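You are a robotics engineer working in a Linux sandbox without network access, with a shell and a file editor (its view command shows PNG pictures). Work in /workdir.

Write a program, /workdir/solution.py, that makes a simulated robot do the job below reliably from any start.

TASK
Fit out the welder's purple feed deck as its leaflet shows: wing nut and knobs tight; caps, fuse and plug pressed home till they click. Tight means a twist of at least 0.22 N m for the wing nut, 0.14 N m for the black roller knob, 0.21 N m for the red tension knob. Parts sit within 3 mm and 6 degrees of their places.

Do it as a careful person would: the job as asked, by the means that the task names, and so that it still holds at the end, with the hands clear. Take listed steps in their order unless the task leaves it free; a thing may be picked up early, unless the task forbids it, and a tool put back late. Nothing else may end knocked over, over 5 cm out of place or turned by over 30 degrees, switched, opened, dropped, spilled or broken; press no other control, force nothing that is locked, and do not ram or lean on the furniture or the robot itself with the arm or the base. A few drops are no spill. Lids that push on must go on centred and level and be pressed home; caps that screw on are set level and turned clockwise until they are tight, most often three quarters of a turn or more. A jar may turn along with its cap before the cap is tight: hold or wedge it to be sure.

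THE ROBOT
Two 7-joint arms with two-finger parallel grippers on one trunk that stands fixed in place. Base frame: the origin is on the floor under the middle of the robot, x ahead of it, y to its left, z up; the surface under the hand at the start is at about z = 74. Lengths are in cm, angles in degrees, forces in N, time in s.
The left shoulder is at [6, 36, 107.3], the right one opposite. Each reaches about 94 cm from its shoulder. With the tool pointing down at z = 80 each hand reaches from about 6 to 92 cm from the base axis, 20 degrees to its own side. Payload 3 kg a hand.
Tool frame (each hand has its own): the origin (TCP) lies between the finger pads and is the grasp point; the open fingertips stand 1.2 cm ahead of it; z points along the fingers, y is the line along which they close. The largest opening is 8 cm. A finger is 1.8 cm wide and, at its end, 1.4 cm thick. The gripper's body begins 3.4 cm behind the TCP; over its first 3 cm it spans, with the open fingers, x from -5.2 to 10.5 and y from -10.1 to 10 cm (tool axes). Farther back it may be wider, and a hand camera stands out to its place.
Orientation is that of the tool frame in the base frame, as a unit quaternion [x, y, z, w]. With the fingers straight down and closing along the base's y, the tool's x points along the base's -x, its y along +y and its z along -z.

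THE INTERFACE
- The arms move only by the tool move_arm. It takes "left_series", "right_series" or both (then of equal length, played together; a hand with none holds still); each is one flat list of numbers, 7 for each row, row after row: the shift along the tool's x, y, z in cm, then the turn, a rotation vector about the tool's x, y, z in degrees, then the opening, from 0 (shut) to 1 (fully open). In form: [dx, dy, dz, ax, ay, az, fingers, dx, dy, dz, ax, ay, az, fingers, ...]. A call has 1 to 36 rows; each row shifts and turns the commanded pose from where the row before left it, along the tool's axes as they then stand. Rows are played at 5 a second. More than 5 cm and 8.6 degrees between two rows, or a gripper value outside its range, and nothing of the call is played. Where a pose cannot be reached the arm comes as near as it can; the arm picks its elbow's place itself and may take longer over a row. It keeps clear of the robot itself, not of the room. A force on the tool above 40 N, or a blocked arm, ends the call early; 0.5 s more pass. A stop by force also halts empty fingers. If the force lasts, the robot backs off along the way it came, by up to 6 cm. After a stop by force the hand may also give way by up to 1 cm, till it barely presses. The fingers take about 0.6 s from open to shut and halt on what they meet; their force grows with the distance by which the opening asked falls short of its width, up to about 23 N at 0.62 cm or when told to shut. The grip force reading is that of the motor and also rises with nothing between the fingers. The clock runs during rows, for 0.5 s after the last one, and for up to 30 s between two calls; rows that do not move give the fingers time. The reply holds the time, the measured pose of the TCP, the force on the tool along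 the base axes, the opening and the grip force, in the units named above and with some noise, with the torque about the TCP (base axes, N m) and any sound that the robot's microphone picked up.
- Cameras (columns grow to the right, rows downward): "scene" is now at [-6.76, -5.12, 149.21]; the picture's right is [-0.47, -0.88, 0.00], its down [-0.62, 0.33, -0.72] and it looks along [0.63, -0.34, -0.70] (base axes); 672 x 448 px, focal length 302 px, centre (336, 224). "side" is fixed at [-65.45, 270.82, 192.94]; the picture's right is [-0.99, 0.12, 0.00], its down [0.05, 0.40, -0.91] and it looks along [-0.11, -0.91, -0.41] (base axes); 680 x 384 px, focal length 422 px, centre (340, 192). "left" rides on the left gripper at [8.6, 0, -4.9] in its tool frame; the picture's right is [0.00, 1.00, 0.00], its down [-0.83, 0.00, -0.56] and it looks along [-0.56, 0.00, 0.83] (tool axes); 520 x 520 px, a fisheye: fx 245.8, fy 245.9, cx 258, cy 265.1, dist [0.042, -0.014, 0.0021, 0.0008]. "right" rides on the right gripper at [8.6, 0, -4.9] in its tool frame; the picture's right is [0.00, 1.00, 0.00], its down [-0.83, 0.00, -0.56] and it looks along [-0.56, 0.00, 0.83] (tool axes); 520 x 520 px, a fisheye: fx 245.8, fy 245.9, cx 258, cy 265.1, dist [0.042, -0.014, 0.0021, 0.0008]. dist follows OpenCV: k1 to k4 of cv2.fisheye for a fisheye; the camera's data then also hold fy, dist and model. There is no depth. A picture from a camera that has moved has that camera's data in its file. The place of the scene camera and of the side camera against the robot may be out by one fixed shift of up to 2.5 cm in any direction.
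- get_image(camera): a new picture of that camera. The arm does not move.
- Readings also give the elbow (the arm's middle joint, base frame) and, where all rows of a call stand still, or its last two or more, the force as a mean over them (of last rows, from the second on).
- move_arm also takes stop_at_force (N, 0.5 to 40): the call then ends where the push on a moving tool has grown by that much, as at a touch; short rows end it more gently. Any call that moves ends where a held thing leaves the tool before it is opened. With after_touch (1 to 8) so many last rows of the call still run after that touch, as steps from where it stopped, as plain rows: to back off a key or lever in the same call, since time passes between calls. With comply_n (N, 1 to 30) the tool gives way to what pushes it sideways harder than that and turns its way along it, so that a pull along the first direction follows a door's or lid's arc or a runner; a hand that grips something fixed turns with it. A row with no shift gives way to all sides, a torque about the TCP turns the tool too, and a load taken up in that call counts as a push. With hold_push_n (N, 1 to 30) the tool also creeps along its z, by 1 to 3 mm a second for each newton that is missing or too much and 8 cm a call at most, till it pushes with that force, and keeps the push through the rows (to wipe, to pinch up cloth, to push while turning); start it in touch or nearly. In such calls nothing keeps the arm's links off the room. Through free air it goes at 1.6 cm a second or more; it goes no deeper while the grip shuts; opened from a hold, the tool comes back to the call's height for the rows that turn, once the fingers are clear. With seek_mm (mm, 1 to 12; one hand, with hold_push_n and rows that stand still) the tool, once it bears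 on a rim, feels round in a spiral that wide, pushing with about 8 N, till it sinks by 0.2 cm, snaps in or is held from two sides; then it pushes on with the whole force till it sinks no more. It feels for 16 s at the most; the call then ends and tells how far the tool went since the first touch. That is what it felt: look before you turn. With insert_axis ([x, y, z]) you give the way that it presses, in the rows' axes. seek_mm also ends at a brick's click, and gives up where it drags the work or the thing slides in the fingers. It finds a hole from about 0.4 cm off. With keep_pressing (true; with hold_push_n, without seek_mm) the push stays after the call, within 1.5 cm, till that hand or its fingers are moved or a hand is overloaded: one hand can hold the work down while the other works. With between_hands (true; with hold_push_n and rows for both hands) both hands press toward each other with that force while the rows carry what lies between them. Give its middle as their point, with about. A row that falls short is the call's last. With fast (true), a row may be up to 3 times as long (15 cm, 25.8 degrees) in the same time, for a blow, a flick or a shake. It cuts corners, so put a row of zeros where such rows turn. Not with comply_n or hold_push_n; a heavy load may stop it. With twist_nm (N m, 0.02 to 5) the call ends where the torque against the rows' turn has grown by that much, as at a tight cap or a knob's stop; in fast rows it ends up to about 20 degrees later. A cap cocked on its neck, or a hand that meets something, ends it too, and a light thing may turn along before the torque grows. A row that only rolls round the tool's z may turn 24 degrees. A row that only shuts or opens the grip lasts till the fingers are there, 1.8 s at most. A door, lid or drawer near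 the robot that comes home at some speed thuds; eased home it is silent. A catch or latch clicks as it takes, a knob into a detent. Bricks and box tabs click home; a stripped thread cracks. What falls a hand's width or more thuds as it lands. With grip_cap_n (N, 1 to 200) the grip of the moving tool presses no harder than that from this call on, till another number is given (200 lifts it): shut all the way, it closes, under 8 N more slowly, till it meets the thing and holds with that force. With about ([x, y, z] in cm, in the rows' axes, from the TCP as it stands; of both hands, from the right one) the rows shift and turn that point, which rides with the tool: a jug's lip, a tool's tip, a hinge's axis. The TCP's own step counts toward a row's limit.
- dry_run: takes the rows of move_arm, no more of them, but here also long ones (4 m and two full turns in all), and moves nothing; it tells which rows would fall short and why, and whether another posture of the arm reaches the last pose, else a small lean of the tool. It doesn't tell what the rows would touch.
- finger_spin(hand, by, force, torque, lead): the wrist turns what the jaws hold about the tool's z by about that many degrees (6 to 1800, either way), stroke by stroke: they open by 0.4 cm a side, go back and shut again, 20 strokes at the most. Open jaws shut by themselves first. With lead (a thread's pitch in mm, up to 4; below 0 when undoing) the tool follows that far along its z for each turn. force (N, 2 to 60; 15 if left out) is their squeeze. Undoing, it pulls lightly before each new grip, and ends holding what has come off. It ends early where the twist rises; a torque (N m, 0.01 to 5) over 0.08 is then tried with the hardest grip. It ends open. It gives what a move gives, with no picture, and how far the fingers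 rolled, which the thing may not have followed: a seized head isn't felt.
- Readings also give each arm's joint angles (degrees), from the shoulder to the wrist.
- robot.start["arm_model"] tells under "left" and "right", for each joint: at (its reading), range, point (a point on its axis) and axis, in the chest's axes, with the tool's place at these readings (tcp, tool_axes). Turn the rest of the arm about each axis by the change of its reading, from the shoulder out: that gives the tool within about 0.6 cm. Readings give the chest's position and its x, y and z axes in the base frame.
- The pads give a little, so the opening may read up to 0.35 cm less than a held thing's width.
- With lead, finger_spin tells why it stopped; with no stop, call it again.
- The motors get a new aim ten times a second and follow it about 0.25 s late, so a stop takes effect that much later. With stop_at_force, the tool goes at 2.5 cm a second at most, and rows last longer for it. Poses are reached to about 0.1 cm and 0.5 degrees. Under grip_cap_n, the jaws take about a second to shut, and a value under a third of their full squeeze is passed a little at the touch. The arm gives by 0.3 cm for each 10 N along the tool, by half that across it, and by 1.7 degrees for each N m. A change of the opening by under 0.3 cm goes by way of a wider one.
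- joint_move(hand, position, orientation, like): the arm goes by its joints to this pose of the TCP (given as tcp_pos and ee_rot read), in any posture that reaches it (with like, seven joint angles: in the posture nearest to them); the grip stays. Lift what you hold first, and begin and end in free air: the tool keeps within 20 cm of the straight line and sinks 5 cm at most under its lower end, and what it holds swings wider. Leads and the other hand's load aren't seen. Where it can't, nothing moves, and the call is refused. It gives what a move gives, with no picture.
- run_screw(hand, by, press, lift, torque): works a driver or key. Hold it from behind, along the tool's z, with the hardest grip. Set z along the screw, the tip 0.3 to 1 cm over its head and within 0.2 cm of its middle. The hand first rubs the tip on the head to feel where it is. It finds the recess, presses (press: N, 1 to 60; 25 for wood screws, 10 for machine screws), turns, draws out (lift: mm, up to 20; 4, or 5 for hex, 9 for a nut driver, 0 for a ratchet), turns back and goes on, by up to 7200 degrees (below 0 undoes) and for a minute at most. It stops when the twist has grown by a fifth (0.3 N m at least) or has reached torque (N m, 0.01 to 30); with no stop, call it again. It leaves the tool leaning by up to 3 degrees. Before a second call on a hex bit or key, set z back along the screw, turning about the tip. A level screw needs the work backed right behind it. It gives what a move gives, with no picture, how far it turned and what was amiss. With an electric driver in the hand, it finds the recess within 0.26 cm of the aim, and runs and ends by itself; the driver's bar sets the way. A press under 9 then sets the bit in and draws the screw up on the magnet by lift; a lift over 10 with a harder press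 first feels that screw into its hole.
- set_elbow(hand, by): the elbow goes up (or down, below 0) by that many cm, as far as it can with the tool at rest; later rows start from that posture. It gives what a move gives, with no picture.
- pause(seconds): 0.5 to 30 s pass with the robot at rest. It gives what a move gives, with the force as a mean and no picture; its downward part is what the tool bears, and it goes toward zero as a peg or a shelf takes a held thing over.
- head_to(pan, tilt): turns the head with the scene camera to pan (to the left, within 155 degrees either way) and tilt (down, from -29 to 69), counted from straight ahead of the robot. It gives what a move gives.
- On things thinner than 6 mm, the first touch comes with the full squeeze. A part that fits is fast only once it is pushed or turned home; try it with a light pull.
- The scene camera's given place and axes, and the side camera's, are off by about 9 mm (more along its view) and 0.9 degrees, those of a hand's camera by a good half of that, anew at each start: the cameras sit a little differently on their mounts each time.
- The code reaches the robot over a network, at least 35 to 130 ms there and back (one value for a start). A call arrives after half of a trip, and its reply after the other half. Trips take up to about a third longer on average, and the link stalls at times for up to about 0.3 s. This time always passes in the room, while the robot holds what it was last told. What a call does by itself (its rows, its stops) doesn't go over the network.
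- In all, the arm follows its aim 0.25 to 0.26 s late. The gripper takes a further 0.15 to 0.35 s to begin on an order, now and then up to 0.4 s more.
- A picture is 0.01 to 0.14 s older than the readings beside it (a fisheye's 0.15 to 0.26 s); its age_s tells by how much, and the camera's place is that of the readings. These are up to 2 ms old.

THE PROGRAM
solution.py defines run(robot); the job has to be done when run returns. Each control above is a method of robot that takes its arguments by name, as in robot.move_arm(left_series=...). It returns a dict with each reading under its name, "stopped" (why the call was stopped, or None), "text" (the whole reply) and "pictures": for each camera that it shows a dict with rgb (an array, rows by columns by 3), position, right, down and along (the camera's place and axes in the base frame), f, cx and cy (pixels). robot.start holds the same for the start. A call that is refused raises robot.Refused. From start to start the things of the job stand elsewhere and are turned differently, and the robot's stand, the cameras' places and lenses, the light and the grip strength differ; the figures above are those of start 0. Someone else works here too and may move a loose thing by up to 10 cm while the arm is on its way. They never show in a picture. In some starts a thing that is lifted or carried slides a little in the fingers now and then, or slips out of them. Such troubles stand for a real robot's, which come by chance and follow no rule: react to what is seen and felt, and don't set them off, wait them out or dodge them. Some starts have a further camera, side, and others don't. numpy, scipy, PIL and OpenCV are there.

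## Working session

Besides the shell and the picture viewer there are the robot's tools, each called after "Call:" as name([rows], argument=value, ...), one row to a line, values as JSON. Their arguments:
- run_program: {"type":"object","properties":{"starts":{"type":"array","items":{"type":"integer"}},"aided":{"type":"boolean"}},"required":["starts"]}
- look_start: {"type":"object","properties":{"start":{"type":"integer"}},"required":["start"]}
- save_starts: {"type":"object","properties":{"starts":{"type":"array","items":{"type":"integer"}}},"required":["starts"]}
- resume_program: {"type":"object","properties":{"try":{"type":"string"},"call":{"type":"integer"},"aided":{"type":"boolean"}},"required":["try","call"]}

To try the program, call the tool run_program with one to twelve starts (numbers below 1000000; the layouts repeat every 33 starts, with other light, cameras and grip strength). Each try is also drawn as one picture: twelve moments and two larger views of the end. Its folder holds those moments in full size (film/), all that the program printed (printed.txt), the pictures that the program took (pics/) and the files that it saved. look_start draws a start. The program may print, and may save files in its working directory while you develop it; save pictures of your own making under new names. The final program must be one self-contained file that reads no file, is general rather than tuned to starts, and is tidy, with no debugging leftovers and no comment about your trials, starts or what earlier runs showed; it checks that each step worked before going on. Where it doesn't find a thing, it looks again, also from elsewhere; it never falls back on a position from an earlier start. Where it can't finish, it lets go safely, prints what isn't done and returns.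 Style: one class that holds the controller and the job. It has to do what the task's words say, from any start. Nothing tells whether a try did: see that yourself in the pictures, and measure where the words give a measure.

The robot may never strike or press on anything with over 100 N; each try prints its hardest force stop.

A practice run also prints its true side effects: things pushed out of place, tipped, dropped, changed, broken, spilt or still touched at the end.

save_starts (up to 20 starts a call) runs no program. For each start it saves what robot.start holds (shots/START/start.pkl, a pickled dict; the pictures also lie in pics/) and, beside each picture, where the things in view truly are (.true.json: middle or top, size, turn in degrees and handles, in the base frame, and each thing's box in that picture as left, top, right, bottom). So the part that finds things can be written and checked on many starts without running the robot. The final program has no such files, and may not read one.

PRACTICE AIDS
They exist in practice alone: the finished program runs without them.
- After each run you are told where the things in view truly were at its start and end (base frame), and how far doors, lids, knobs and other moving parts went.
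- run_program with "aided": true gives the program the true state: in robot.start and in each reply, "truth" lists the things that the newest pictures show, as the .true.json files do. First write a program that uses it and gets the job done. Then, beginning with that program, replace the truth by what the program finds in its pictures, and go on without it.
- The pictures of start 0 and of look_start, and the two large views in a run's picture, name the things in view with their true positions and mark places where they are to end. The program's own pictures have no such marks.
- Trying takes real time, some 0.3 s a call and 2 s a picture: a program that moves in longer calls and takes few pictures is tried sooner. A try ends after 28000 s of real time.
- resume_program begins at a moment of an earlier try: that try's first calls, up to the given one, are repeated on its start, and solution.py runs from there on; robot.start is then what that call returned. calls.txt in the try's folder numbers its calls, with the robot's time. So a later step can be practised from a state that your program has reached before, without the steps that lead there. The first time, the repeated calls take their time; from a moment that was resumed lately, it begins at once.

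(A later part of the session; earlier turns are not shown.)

View /workdir/v/a.png

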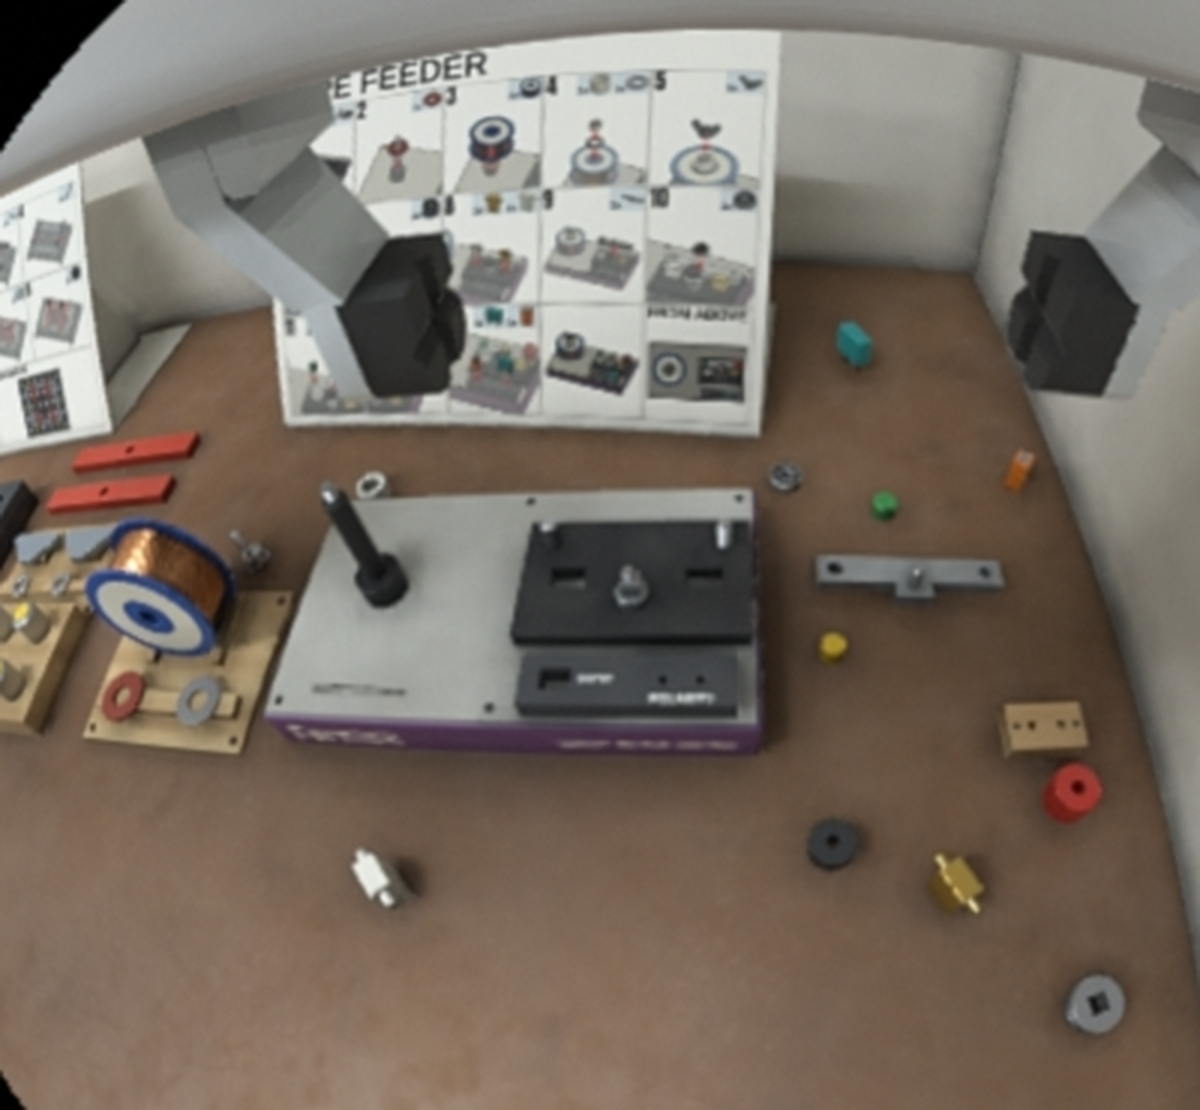

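View /workdir/v/b.png

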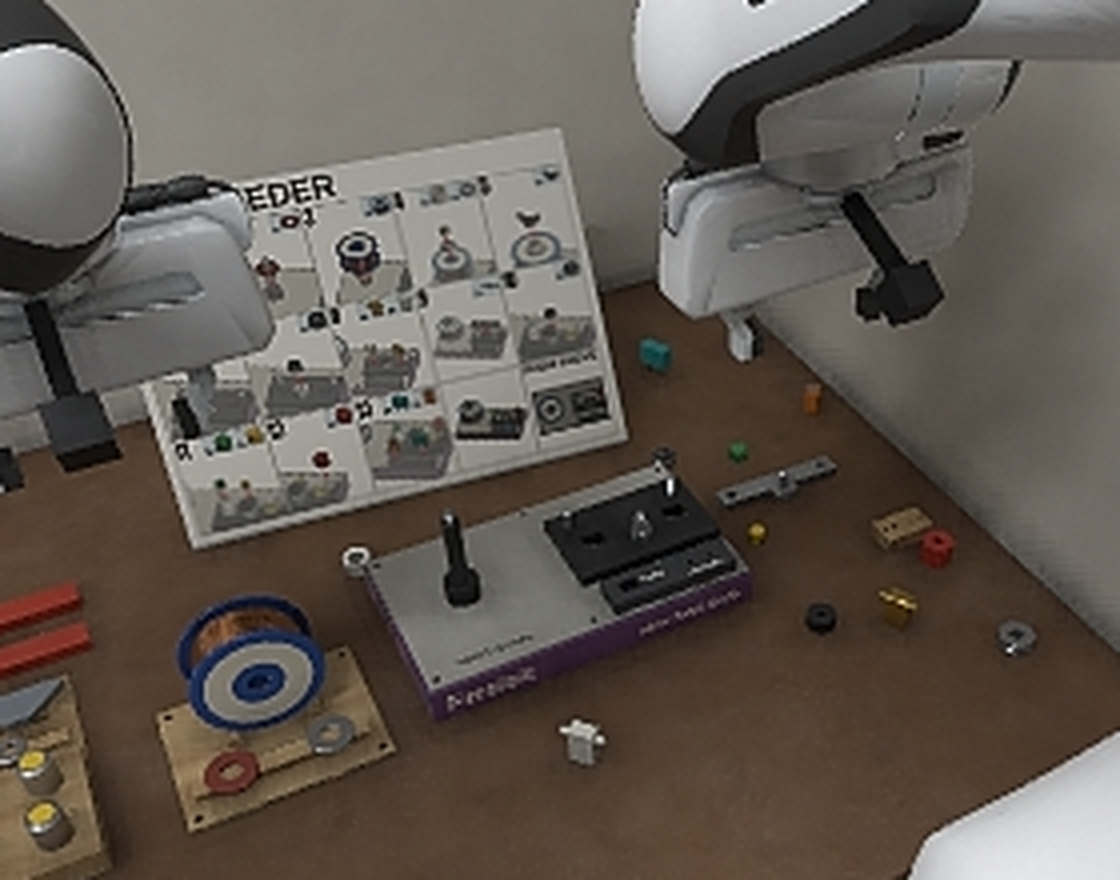

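```bash
cd /workdir; cat > geo.py <<'E'
import numpy as np, json, cv2
from scipy.spatial.transform import Rotation as Rot
def load(path):
    c=json.load(open(path.replace('.png','.json')))
    c={k:(np.array(v) if isinstance(v,list) else v) for k,v in c.items()}
    c['rgb']=cv2.imread(path)[:,:,::-1].copy()
    return c
def axes(c): return np.array([c['right'],c['down'],c['along']],float)
def proj(c,P):
    P=np.asarray(P,float); q=(P-c['position'])@axes(c).T
    if 'dist' in c:
        r=np.hypot(q[...,0],q[...,1]); th=np.arctan2(r,q[...,2]); k=c['dist']; t2=th*th
        d=th*(1+t2*(k[0]+t2*(k[1]+t2*(k[2]+t2*k[3]))))/np.maximum(r,1e-9)
        return np.stack([c['cx']+c['f']*q[...,0]*d,c['cy']+c['fy']*q[...,1]*d],-1)
    return np.stack([c['cx']+c['f']*q[...,0]/q[...,2],c['cy']+c['f']*q[...,1]/q[...,2]],-1)
def ray(c,uv):
    uv=np.asarray(uv,float); x=(uv[...,0]-c['cx'])/c['f']; y=(uv[...,1]-c['cy'])/c.get('fy',c['f'])
    if 'dist' in c:
        d=np.hypot(x,y); th=d.copy(); k=c['dist']
        for _ in range(12):
            t2=th*th; th=d/(1+t2*(k[0]+t2*(k[1]+t2*(k[2]+t2*k[3]))))
        s=np.sin(th)/np.maximum(d,1e-9); q=np.stack([x*s,y*s,np.cos(th)],-1)
    else:
        q=np.stack([x,y,np.ones_like(x)],-1); q/=np.linalg.norm(q,axis=-1,keepdims=True)
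    return q@axes(c)
def onz(c,uv,z):
    r=ray(c,uv); return c['position']+r*((z-c['position'][2])/r[...,2])[...,None]
def plane(c,o,u,v,w,h,s):
    """picture of the plane through o; u to the right, v down; w,h in cm; s px per cm"""
    a,b=np.meshgrid((np.arange(int(w*s))+.5)/s-w/2,(np.arange(int(h*s))+.5)/s-h/2)
    P=np.asarray(o,float)+a[...,None]*np.asarray(u,float)+b[...,None]*np.asarray(v,float)
    m=proj(c,P).astype(np.float32)
    return cv2.remap(c['rgb'],m[...,0],m[...,1],cv2.INTER_CUBIC)
def top(c,x,y,z,w,h,s): return plane(c,(x,y,z),(0,-1,0),(-1,0,0),w,h,s)
def save(p,im): cv2.imwrite(p,im[:,:,::-1] if im.ndim==3 else im)
def tri(cs,uvs):
    A=np.zeros((3,3));b=np.zeros(3)
    for c,uv in zip(cs,uvs):
        r=ray(c,np.array(uv,float)); M=np.eye(3)-np.outer(r,r); A+=M; b+=M@c['position']
    p=np.linalg.solve(A,b)
    return p,[np.round(proj(c,p)-uv,1) for c,uv in zip(cs,uvs)]
E
python3 -c "
from geo import *
c=load('shots/0/pics/000_right.png'); s=load('shots/0/pics/000_scene.png'); l=load('shots/0/pics/000_left.png')
f=lambda x,y:(500-x/3,470-y/3)
g=lambda x,y:(160+x/4,80+y/4)
print(tri([c,s],[f(760,435),g(627,438)]))
print(tri([c,s],[f(285,425),g(195,548)]))
print(tri([c,s],[f(781,30),g(560,127)]))
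print(tri([c,s],[f(268,715),g(433,692)]))
print(tri([c,s],[f(757,722),g(750,570)]))
print(tri([c,s],[f(328,492),g(449,513)]))
for p in [(975,270),(1200,900),(780,262)]: print(onz(c,f(*p),74))
save('v/a.png',top(c,65,-30,74,90,70,14))
"
```

```text
(array([ 89.51589665, -46.87332109,  68.20052385]), [array([0.4, 1.6]), array([0.5, 0.9])])
(array([89.37971217, -1.84561642, 71.78061455]), [array([0.1, 0.6]), array([0.2, 0.4])])
(array([102.58635466, -47.57892347,  98.92875399]), [array([ 2.9, -2.8]), array([ 1.3, -2.2])])
(array([ 57.63917576, -15.47221201,  75.93825816]), [array([1.2, 3.1]), array([1.3, 1.5])])
(array([ 58.47800515, -45.16021676,  75.31228141]), [array([3.4, 4.2]), array([2.3, 1.2])])
(array([ 67.19065165, -21.31370345,  85.02461691]), [array([0.5, 2.5]), array([0.6, 1.2])])
[110.43608475 -70.63556502  74.        ]
[ 46.02268048 -71.11543519  74.        ]
[109.80682038 -49.52183876  74.        ]
```

View /workdir/v/a.png

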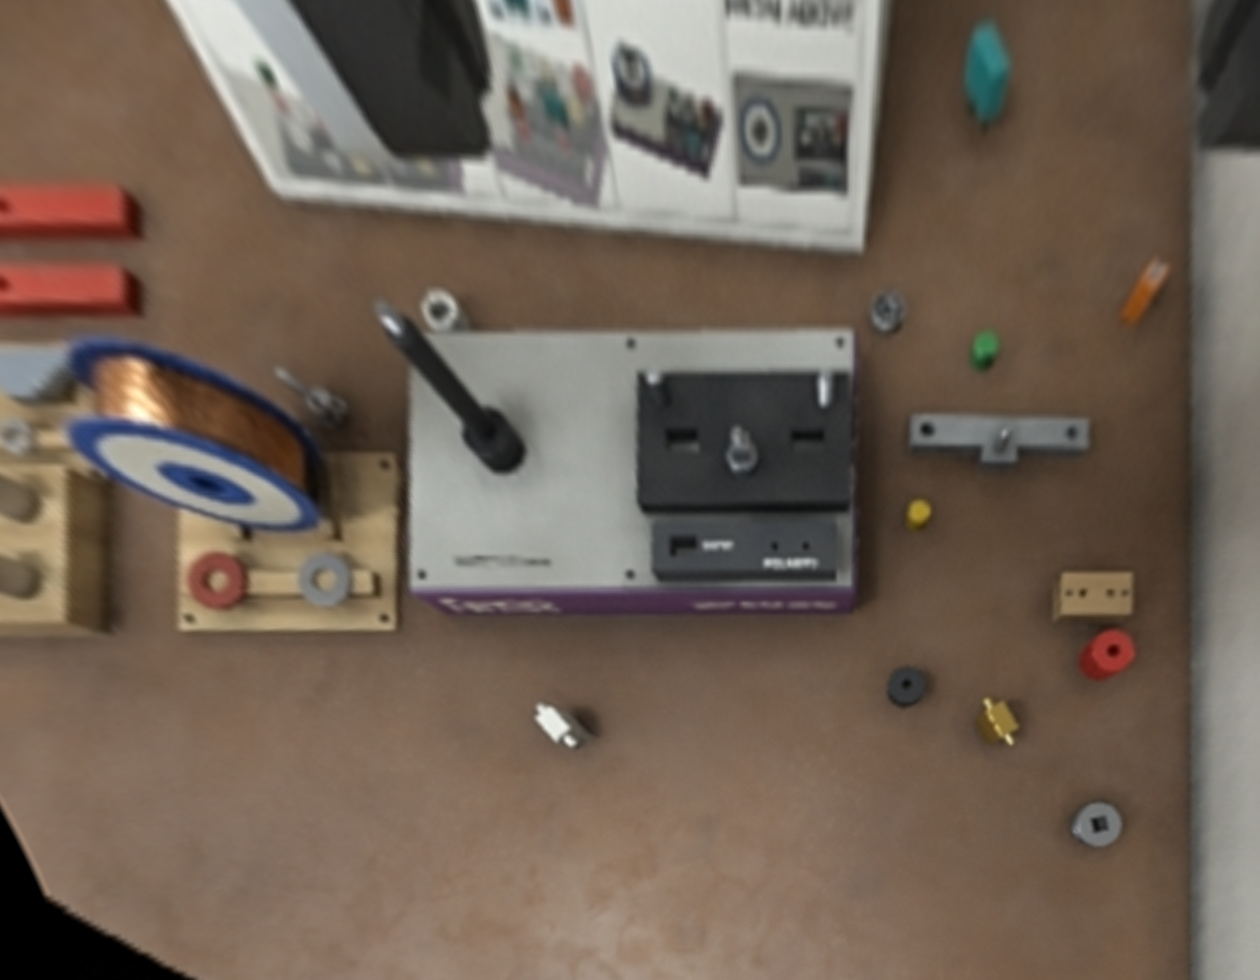

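```bash
cd /workdir; cat > base0.py <<'E'
import numpy as np, pickle, time
from scipy.spatial.transform import Rotation as Rot
DOWN=np.diag([-1.,1.,-1.])
def rz(a): return Rot.from_euler('z',a,degrees=True).as_matrix()
def ry(a): return Rot.from_euler('y',a,degrees=True).as_matrix()
def rx(a): return Rot.from_euler('x',a,degrees=True).as_matrix()
CAM=np.array([8.6,0,-4.9])
class B:
    def __init__(s,robot):
        s.r=robot; s.last=robot.start; s.g={h:min(1,robot.start[h+'_width']/8) for h in('left','right')}
    def pose(s,h): return np.array(s.last[h+'_tcp_pos']),Rot.from_quat(s.last[h+'_ee_rot']).as_matrix()
    def rows(s,h,p,R,g=None,step=4.5,turn=8):
        p0,R0=s.pose(h); R=R0 if R is None else R
        if g is not None: s.g[h]=g
        rv=Rot.from_matrix(R0.T@R).as_rotvec(degrees=True); d=np.asarray(p)-p0
        n=int(max(1,np.ceil(np.linalg.norm(d)/step),np.ceil(np.linalg.norm(rv)/turn)))
        out=[];Rk=R0
        for i in range(n):
            out.append(list(Rk.T@d/n)+list(rv/n)+[s.g[h]]); Rk=Rk@Rot.from_rotvec(rv/n,degrees=True).as_matrix()
        return out
    def go(s,h,p,R=None,g=None,step=4.5,turn=8,still=0,**k):
        rows=s.rows(h,p,R,g,step,turn)+[[0]*6+[s.g[h]]]*still
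        for i in range(0,len(rows),36):
            s.last=s.r.move_arm(**{h+'_series':[float(x) for r in rows[i:i+36] for x in r]},**k)
            if s.last['stopped']: break
        q,_=s.pose(h)
        print('go',h,np.round(p,2),'->',q,s.last['stopped'],s.last[h+'_contact_force'],s.last[h+'_joint angles'],list(s.last.get('pictures',{})))
        return s.last
    def cam(s,h,c,R,**k): return s.go(h,np.asarray(c)-R@CAM,R,**k)
    def pic(s,h):
        o=s.r.get_image(camera=h); return o['pictures'][h]
E
cat base0.py > solution.py; cat >> solution.py <<'E'
def run(robot):
    b=B(robot)
    b.go('left',[45,25,110]);print(b.last['text'])
    R=ry(-31)@DOWN
    n=np.array([-.9,0.09,.42]);u=np.array([-.1,-1,0]);v=np.array([.44,-.04,.9])
    o=np.array([84.2,-26,74])
    b.cam('right',o+v*18+n*26,rz(-6)@R,still=1); o2=robot.get_image(camera='right'); print(o2.keys(),o2['text'])
    for hh in (24,16,9):
      for a in (-14,-7,0,7,14)[::1 if hh!=16 else -1]:
        b.cam('right',o+v*hh+u*a+n*(15 if hh>9 else 16)+np.array([0,0,3 if hh==9 else 0]),rz(-6)@ry(-31 if hh>9 else -20)@DOWN,still=1); b.pic('right')
E
```

```text
(no output)
```

Call:
run_program(starts=[0], aided=true)

```text
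start 0: the program ran to its end; ended at 25 s after 33 calls; force stops 0; side effects: none; picture: runs/004_start0/film.png
truly, at the start (base frame, cm): brake washer middle [58.2, -1.5, 75.5], turned -90.0 degrees; blue wire spool middle [64.3, -5.5, 79.5], turned -90.0 degrees; spool washer middle [58.2, -9.0, 75.5], turned -90.0 degrees; spool collar middle [77.0, -16.7, 74.7], turned -9.0 degrees; drive roller middle [41.4, -62.4, 74.6], turned 101.0 degrees; inlet guide middle [48.0, -25.6, 75.6], turned 41.0 degrees; outlet guide middle [48.2, -55.0, 75.6], turned -150.0 degrees; pressure arm middle [68.2, -55.5, 75.3], turned -91.0 degrees; idler bearing middle [77.5, -47.8, 74.4], turned -38.0 degrees; wing nut middle [70.9, -8.1, 75.2], turned 57.0 degrees; black roller knob middle [50.9, -49.0, 74.9], turned -81.0 degrees; yellow bearing cap middle [63.1, -49.9, 74.6], turned -176.0 degrees; green pivot cap middle [74.6, -54.5, 74.6], turned -170.0 degrees; red tension knob middle [52.9, -62.6, 75.3], turned -44.0 degrees; orange fuse middle [77.8, -65.2, 75.3], turned -35.0 degrees; polarity plug middle [91.5, -54.1, 75.8], turned 25.0 degrees
truly, at the end (base frame, cm): brake washer middle [58.2, -1.5, 75.5], turned -90.0 degrees; blue wire spool middle [64.3, -5.5, 79.5], turned -90.0 degrees; spool washer middle [58.2, -9.0, 75.5], turned -90.0 degrees; spool collar middle [77.0, -16.7, 74.7], turned -9.0 degrees; drive roller middle [41.4, -62.4, 74.6], turned 101.0 degrees; inlet guide middle [48.0, -25.6, 75.6], turned 41.0 degrees; outlet guide middle [48.2, -55.0, 75.6], turned -150.0 degrees; pressure arm middle [68.2, -55.5, 75.3], turned -91.0 degrees; idler bearing middle [77.5, -47.8, 74.4], turned -38.0 degrees; black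 roller knob middle [50.9, -49.0, 74.9], turned -81.0 degrees; yellow bearing cap middle [63.1, -49.9, 74.6], turned -176.0 degrees; green pivot cap middle [74.6, -54.5, 74.6], turned -170.0 degrees; red tension knob middle [52.9, -62.6, 75.3], turned -44.0 degrees; orange fuse middle [77.8, -65.2, 75.3], turned -35.0 degrees; polarity plug middle [91.5, -54.1, 75.8], turned 25.0 degrees; feeder leaflet middle [93.7, -26.1, 87.3], turned -96.0 degrees
right_contact_force: [-0.4, -0.7, 0.4]
right_ft_torque: [0.0, -0.01, -0.08]
right_width: 7.99
right_finger_force: 0.0
right_joint angles: [-10.8, -19.9, 0.0, 139.8, 0.0, 60.1, -10.8]
right_elbow: [3.25, -35.27, 139.7]
left joints allow a turn about the tool's z of: [280.0, -110.0]
chest position: [-0.01, -0.01, 107.29]
chest axes: [[1.0, 0.0, 0.0], [0.0, 1.0, 0.0], [0.0, 0.0, 1.0]]
head pan, tilt: [-27.9, 44.1]
go right [ 78.56 -25.41 101.35] -> [ 78.84 -25.49 101.49] None [0.2, 0.0, -0.8] [4.9, 24.5, 3.5, 103.7, -22.4, 22.9, 32.1] []
dict_keys(['stopped', 'text', 'taken', 'truth', 'pictures']) taken
go right [ 92.5  -12.64 102.13] -> [ 91.98 -12.89 102.01] None [1.4, 0.8, -0.2] [15.7, 67.7, 4.1, 28.5, -17.9, 55.9, 28.7] []
go right [ 91.8  -19.64 102.13] -> [ 91.78 -19.74 102.2 ] None [-0.4, 0.8, 0.3] [10.9, 53.8, 1.9, 53.3, -15.0, 44.0, 25.9] []
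go right [ 91.1  -26.64 102.13] -> [ 90.79 -26.58 101.96] None [-0.2, -0.7, 0.1] [5.5, 47.1, 2.5, 65.7, -14.0, 37.6, 21.3] []
go right [ 90.4  -33.64 102.13] -> [ 90.54 -33.68 102.25] None [0.2, 0.2, 0.1] [-1.0, 44.9, 4.3, 69.4, -11.2, 35.6, 14.6] []
go right [ 89.7  -40.64 102.13] -> [ 89.84 -40.51 102.2 ] None [0.2, 0.2, 0.1] [-7.1, 43.2, 5.8, 72.8, -9.0, 33.2, 8.1] []
go right [ 86.18 -40.32  94.93] -> [ 86.07 -40.4   94.98] None [0.7, -0.3, -0.1] [-6.9, 40.9, 4.2, 87.9, -10.3, 20.3, 10.1] []
go right [ 86.88 -33.32  94.93] -> [ 86.96 -33.31  95.01] None [0.2, 0.3, 0.7] [0.9, 42.4, 1.2, 84.7, -11.9, 22.9, 17.3] []
go right [ 87.58 -26.32  94.93] -> [ 87.59 -26.39  94.75] None [-0.1, -0.3, 1.4] [8.0, 45.0, -1.4, 80.2, -13.5, 25.4, 24.0] []
go right [ 88.28 -19.32  94.93] -> [ 88.29 -19.42  94.88] None [0.4, -0.2, 0.0] [14.5, 48.9, -3.5, 73.0, -14.7, 29.3, 29.9] []
go right [ 88.98 -12.32  94.93] -> [ 88.92 -12.1   94.95] None [0.4, -0.2, -0.3] [20.0, 55.5, -4.5, 60.7, -14.9, 36.4, 34.5] []
go right [ 84.86 -11.94  90.16] -> [ 84.87 -12.05  89.99] None [-0.1, -0.2, -0.3] [18.2, 53.9, -0.4, 66.5, -11.2, 42.0, 31.0] []
go right [ 84.16 -18.94  90.16] -> [ 84.22 -18.81  90.26] None [-0.4, 0.1, 0.1] [11.9, 47.8, 1.6, 77.3, -13.2, 36.3, 28.3] []
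go right [ 83.46 -25.94  90.16] -> [ 83.39 -26.06  90.19] None [1.0, -0.5, 0.6] [5.7, 43.9, 2.5, 84.7, -11.6, 32.6, 22.1] []
go right [ 82.76 -32.94  90.16] -> [ 82.84 -32.91  90.2 ] None [-0.7, -0.6, -0.1] [-0.6, 41.7, 3.6, 88.9, -10.0, 30.0, 15.5] []
go right [ 82.06 -39.94  90.16] -> [ 82.09 -40.03  90.26] None [0.1, -0.2, -0.6] [-7.3, 40.4, 5.0, 91.3, -8.0, 28.7, 8.2] []
```

```bash
cd /workdir; ls runs/004_start0 runs/004_start0/pics; head -40 runs/004_start0/printed.txt; cat runs/004_start0/calls.txt | head; cat runs/004_start0/pics/*right.json | tail -c 600
```

```text
runs/004_start0:
calls.txt
film
film.png
pics
printed.txt
solution.py

runs/004_start0/pics:
000_left.json
000_left.png
000_right.json
000_right.png
000_scene.json
000_scene.png
000_side.json
000_side.png
004_right.json
004_right.png
006_right.json
006_right.png
008_right.json
008_right.png
010_right.json
010_right.png
013_right.json
013_right.png
015_right.json
015_right.png
017_right.json
017_right.png
019_right.json
019_right.png
022_right.json
022_right.png
024_right.json
024_right.png
026_right.json
026_right.png
028_right.json
028_right.png
030_right.json
030_right.png
033_right.json
033_right.png
035_right.json
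035_right.png
037_right.json
037_right.png
go left [ 45  25 110] -> [ 45.1   24.67 110.06] None [-0.5, -0.3, 0.0] [21.5, -26.1, -4.8, 140.7, -2.3, 65.3, 18.2] []
time: 2.7
left_tcp_pos: [45.1, 24.67, 110.06]
left_ee_rot: [0.0, 1.0, 0.0, 0.0]
left_contact_force: [-0.5, -0.3, 0.0]
left_ft_torque: [0.04, -0.01, -0.01]
left_width: 8.02
left_finger_force: 0.1
left_joint angles: [21.5, -26.1, -4.8, 140.7, -2.3, 65.3, 18.2]
left_elbow: [0.29, 39.0, 139.25]
right_tcp_pos: [48.42, -44.07, 107.14]
right_ee_rot: [0.0, 1.0, 0.0, 0.0]
right_contact_force: [-0.4, -0.7, 0.4]
right_ft_torque: [0.0, -0.01, -0.08]
right_width: 7.99
right_finger_force: 0.0
right_joint angles: [-10.8, -19.9, 0.0, 139.8, 0.0, 60.1, -10.8]
right_elbow: [3.25, -35.27, 139.7]
left joints allow a turn about the tool's z of: [280.0, -110.0]
chest position: [-0.01, -0.01, 107.29]
chest axes: [[1.0, 0.0, 0.0], [0.0, 1.0, 0.0], [0.0, 0.0, 1.0]]
head pan, tilt: [-27.9, 44.1]
go right [ 78.56 -25.41 101.35] -> [ 78.84 -25.49 101.49] None [0.2, 0.0, -0.8] [4.9, 24.5, 3.5, 103.7, -22.4, 22.9, 32.1] []
dict_keys(['stopped', 'text', 'taken', 'truth', 'pictures']) taken
go right [ 92.5  -12.64 102.13] -> [ 91.98 -12.89 102.01] None [1.4, 0.8, -0.2] [15.7, 67.7, 4.1, 28.5, -17.9, 55.9, 28.7] []
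go right [ 91.8  -19.64 102.13] -> [ 91.78 -19.74 102.2 ] None [-0.4, 0.8, 0.3] [10.9, 53.8, 1.9, 53.3, -15.0, 44.0, 25.9] []
go right [ 91.1  -26.64 102.13] -> [ 90.79 -26.58 101.96] None [-0.2, -0.7, 0.1] [5.5, 47.1, 2.5, 65.7, -14.0, 37.6, 21.3] []
go right [ 90.4  -33.64 102.13] -> [ 90.54 -33.68 102.25] None [0.2, 0.2, 0.1] [-1.0, 44.9, 4.3, 69.4, -11.2, 35.6, 14.6] []
go right [ 89.7  -40.64 102.13] -> [ 89.84 -40.51 102.2 ] None [0.2, 0.2, 0.1] [-7.1, 43.2, 5.8, 72.8, -9.0, 33.2, 8.1] []
go right [ 86.18 -40.32  94.93] -> [ 86.07 -40.4   94.98] None [0.7, -0.3, -0.1] [-6.9, 40.9, 4.2, 87.9, -10.3, 20.3, 10.1] []
go right [ 86.88 -33.32  94.93] -> [ 86.96 -33.31  95.01] None [0.2, 0.3, 0.7] [0.9, 42.4, 1.2, 84.7, -11.9, 22.9, 17.3] []
go right [ 87.58 -26.32  94.93] -> [ 87.59 -26.39  94.75] None [-0.1, -0.3, 1.4] [8.0, 45.0, -1.4, 80.2, -13.5, 25.4, 24.0] []
go right [ 88.28 -19.32  94.93] -> [ 88.29 -19.42  94.88] None [0.4, -0.2, 0.0] [14.5, 48.9, -3.5, 73.0, -14.7, 29.3, 29.9] []
go right [ 88.98 -12.32  94.93] -> [ 88.92 -12.1   94.95] None [0.4, -0.2, -0.3] [20.0, 55.5, -4.5, 60.7, -14.9, 36.4, 34.5] []
go right [ 84.86 -11.94  90.16] -> [ 84.87 -12.05  89.99] None [-0.1, -0.2, -0.3] [18.2, 53.9, -0.4, 66.5, -11.2, 42.0, 31.0] []
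go right [ 84.16 -18.94  90.16] -> [ 84.22 -18.81  90.26] None [-0.4, 0.1, 0.1] [11.9, 47.8, 1.6, 77.3, -13.2, 36.3, 28.3] []
go right [ 83.46 -25.94  90.16] -> [ 83.39 -26.06  90.19] None [1.0, -0.5, 0.6] [5.7, 43.9, 2.5, 84.7, -11.6, 32.6, 22.1] []
go right [ 82.76 -32.94  90.16] -> [ 82.84 -32.91  90.2 ] None [-0.7, -0.6, -0.1] [-0.6, 41.7, 3.6, 88.9, -10.0, 30.0, 15.5] []
go right [ 82.06 -39.94  90.16] -> [ 82.09 -40.03  90.26] None [0.1, -0.2, -0.6] [-7.3, 40.4, 5.0, 91.3, -8.0, 28.7, 8.2] []
1 2.7 s move_arm
2 5.2 s move_arm
3 5.3 s get_image
4 7.1 s move_arm
5 7.2 s get_image
6 8.4 s move_arm
7 8.5 s get_image
8 9.8 s move_arm
9 9.8 s get_image
10 11.1 s move_arm
, -0.014, 0.0021, 0.0008], "model": "fisheye", "age_s": 0.197}{"position": [73.16, -31.89, 91.92], "right": [0.1035, 0.9946, 0.0029], "down": [0.5819, -0.0629, 0.8109], "along": [0.8067, -0.0822, -0.5853], "f": 245.8, "cx": 258.0, "cy": 265.1, "fy": 245.9, "dist": [0.042, -0.014, 0.0021, 0.0008], "model": "fisheye", "age_s": 0.195}{"position": [72.41, -39.02, 91.98], "right": [0.1032, 0.9947, 0.003], "down": [0.5817, -0.0628, 0.811], "along": [0.8069, -0.082, -0.585], "f": 245.8, "cx": 258.0, "cy": 265.1, "fy": 245.9, "dist": [0.042, -0.014, 0.0021, 0.0008], "model": "fisheye", "age_s": 0.193}
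```

View /workdir/runs/004_start0/film.png

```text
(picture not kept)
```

```bash
cd /workdir; python3 -c "
from geo import *
import glob
fs=sorted(glob.glob('runs/004_start0/pics/*_right.png'))[2:]
a=np.radians(-6); u=np.array([np.sin(a),-np.cos(a),0]); f=np.array([np.cos(a),np.sin(a),0]); t=np.radians(35)
up=f*np.sin(t)+np.array([0,0,np.cos(t)]); o=np.array([93.7,-26.1,87.3])
ims=[]
for i in range(15):
    c=load(fs[i]); row=i//5; col=i%5 if row!=1 else 4-i%5
    ims.append((row,col,plane(c,o+u*(col-2)*8.2+up*(7.5-9.3*row),u,-up,9.6,11.5,44)))
ims.sort(key=lambda x:x[:2])
for r in range(3):
    save(f'v/l{r}.png',np.hstack([x[2] for x in ims[r*5:r*5+5]]))
save('v/a.png',plane(load(sorted(glob.glob('runs/004_start0/pics/*_right.png'))[1]),o,u,-up,46,36,28))
"
```

```text
(no output)
```

View /workdir/v/a.png

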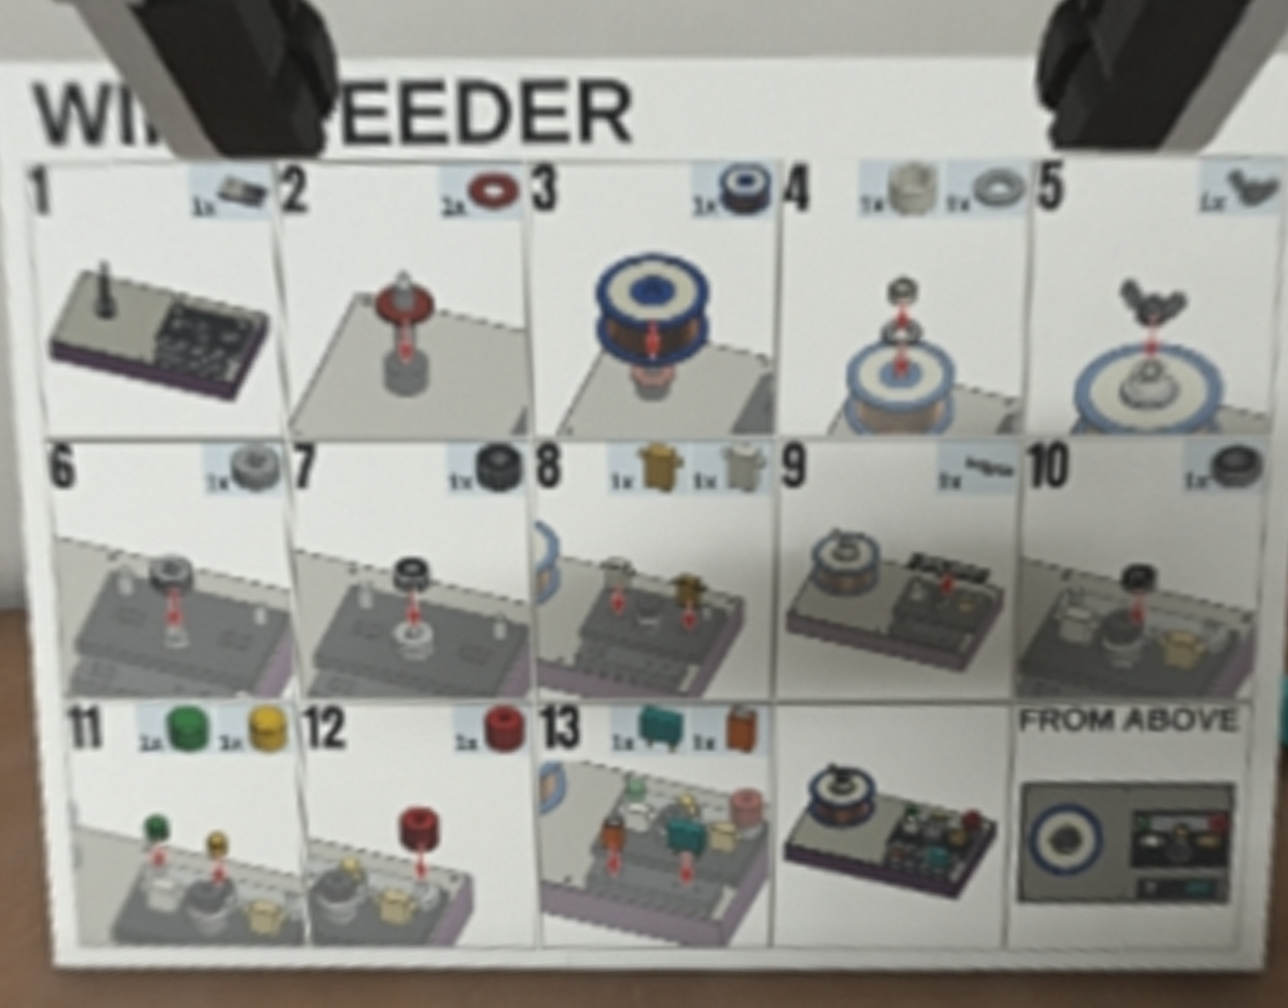

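View /workdir/v/l0.png

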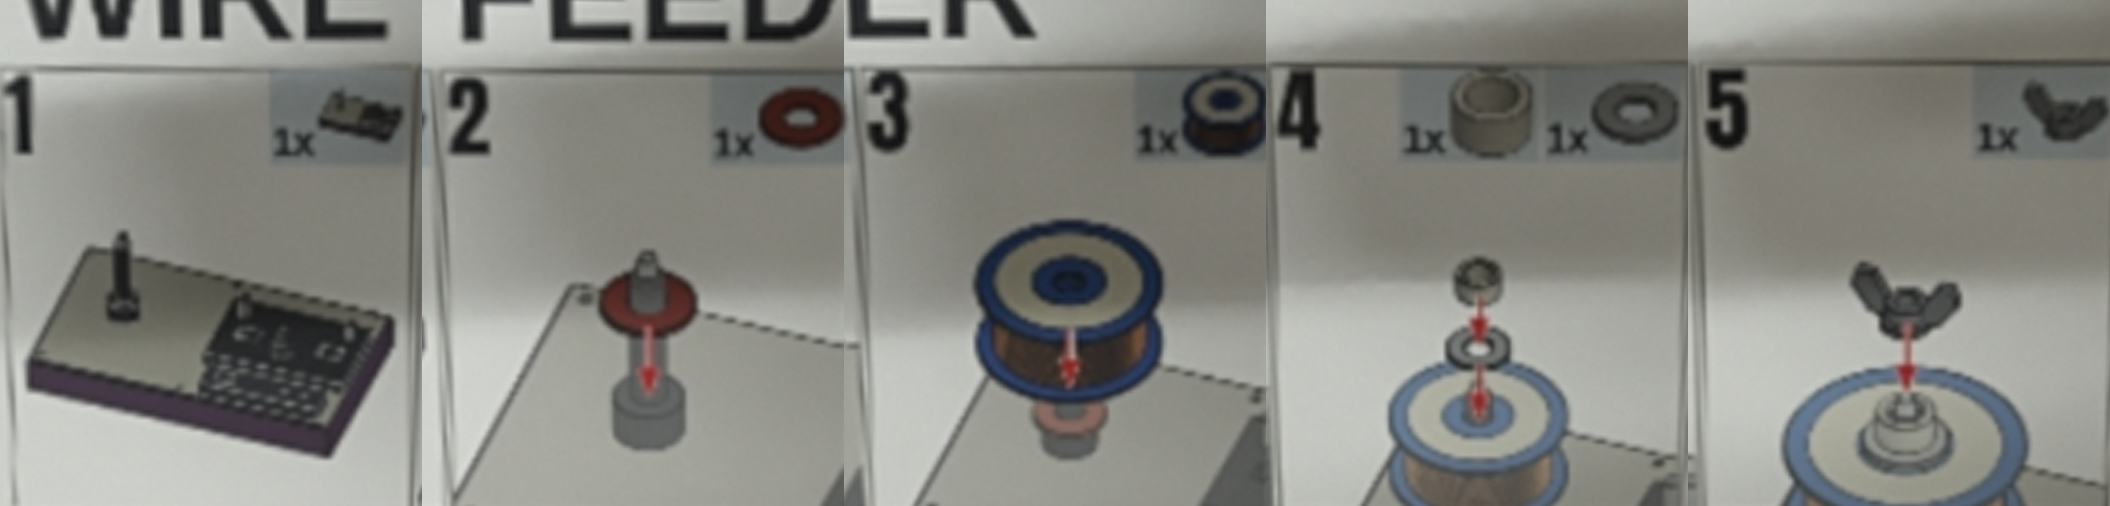

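View /workdir/v/l1.png

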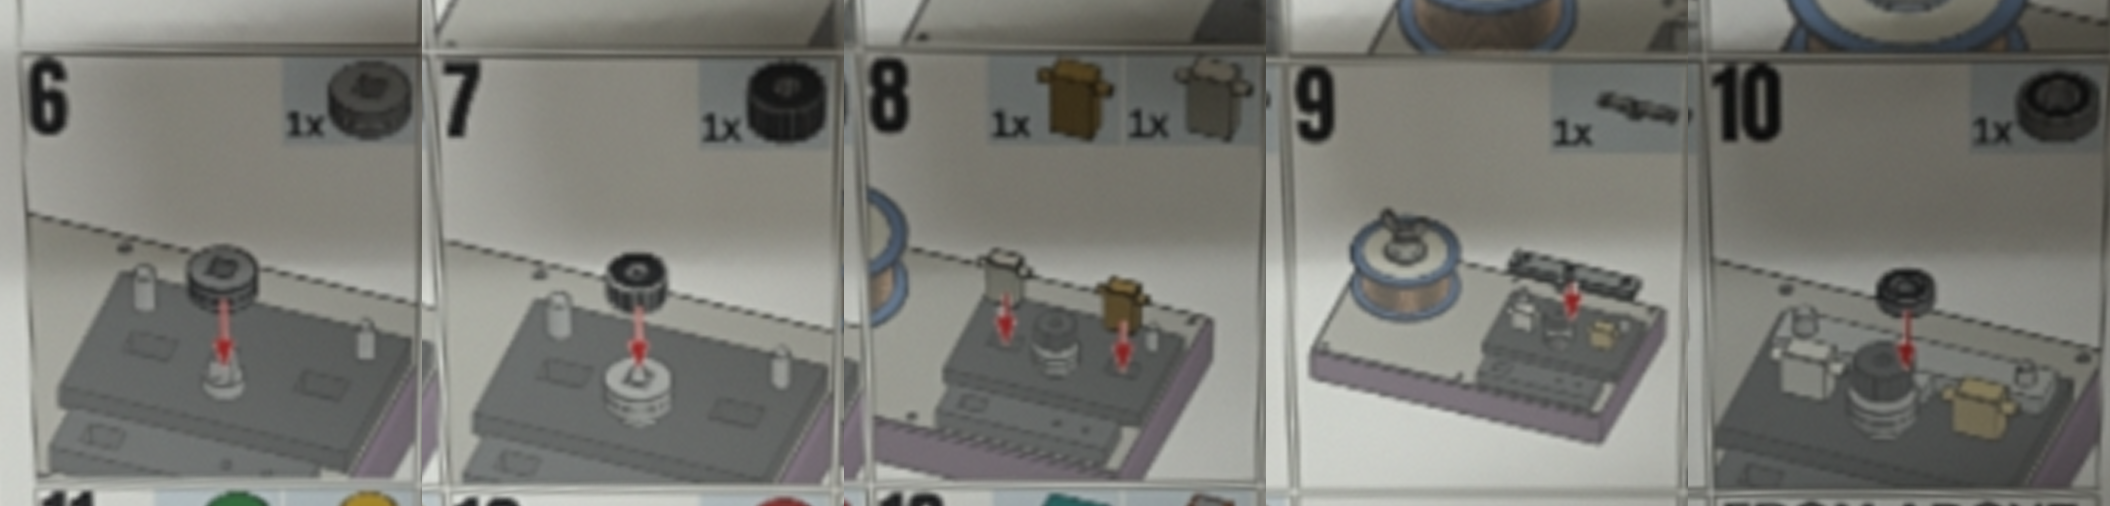

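View /workdir/v/l2.png

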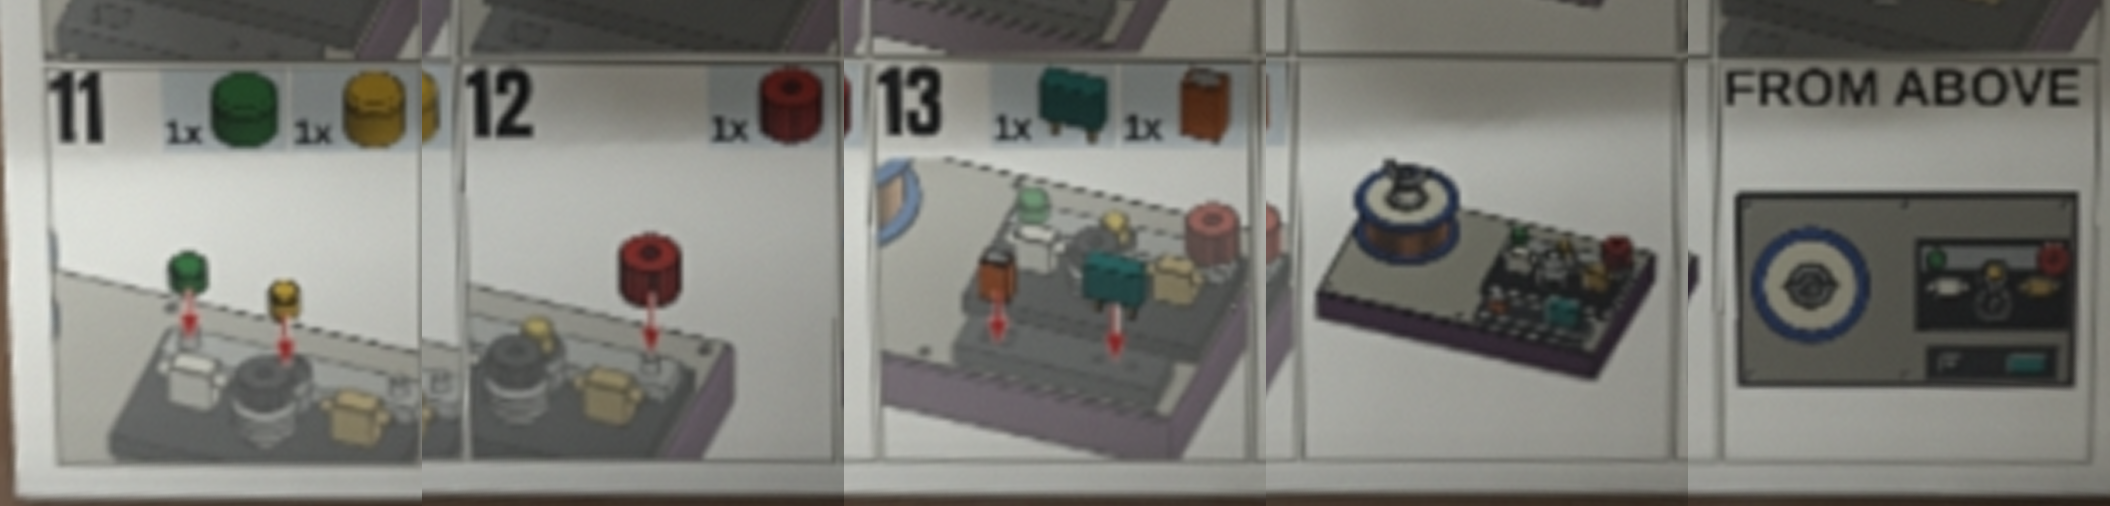

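```bash
cd /workdir; cat base0.py > solution.py; cat >> solution.py <<'E'
def run(robot):
    b=B(robot); log=[]
    b.go('left',[45,25,110])
    def look(t,d,az,el,g=None):
        # camera at distance d from t; az = tool yaw; el = camera axis angle from vertical
        R=rz(az)@ry(34-el)@DOWN
        ax=R@np.array([-.56,0,.83]); ax/=np.linalg.norm(ax)
        b.cam('right',np.array(t)-ax*d,R,still=2,g=g); p=b.pic('right'); log.append((b.last['right_tcp_pos'],b.last['right_ee_rot']))
    # accuracy
    b.go('right',[60,-35,100],DOWN,still=2)
    for i in range(3):
        o=robot.move_arm(right_series=[0,0,0,0,0,0,1]); print(o['right_tcp_pos'],o['right_ee_rot']); b.last=o
    for i in range(3): b.go('right',[60,-35,100],DOWN)
    for d in (0.02,0.02,0.02,0.05,0.05,0.1,0.1,-.02,-.02,-.05,-.05,-.1,-.1,2,-2):
        o=robot.move_arm(right_series=[d,0,0,0,0,0,1]); print(d,o['right_tcp_pos'],o['right_ee_rot']); b.last=o
    T=[66,-30,78]
    look(T,28,0,0); look(T,28,0,34);look(T,28,60,30);look(T,28,90,10);look(T,28,-60,30);look(T,28,-90,10)
    T=[66,-38,79]
    look(T,17,-60,34);look(T,15,0,5);look(T,16,0,40);look(T,17,60,34);look(T,17,90,45)
    look([62,-38,79],13,0,5); look([69,-38,79],13,0,5)
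    T=[66,-21,83]
    look(T,20,60,40);look(T,17,0,20);look(T,18,0,55);look(T,20,-60,40)
    T=[61,-5,79]
    look(T,22,0,5);look(T,20,0,45);look(T,20,60,40);look(T,20,90,40)
    pickle.dump(log,open('log.pkl','wb'))
    print(b.last['text'])
E
```

```text
(no output)
```

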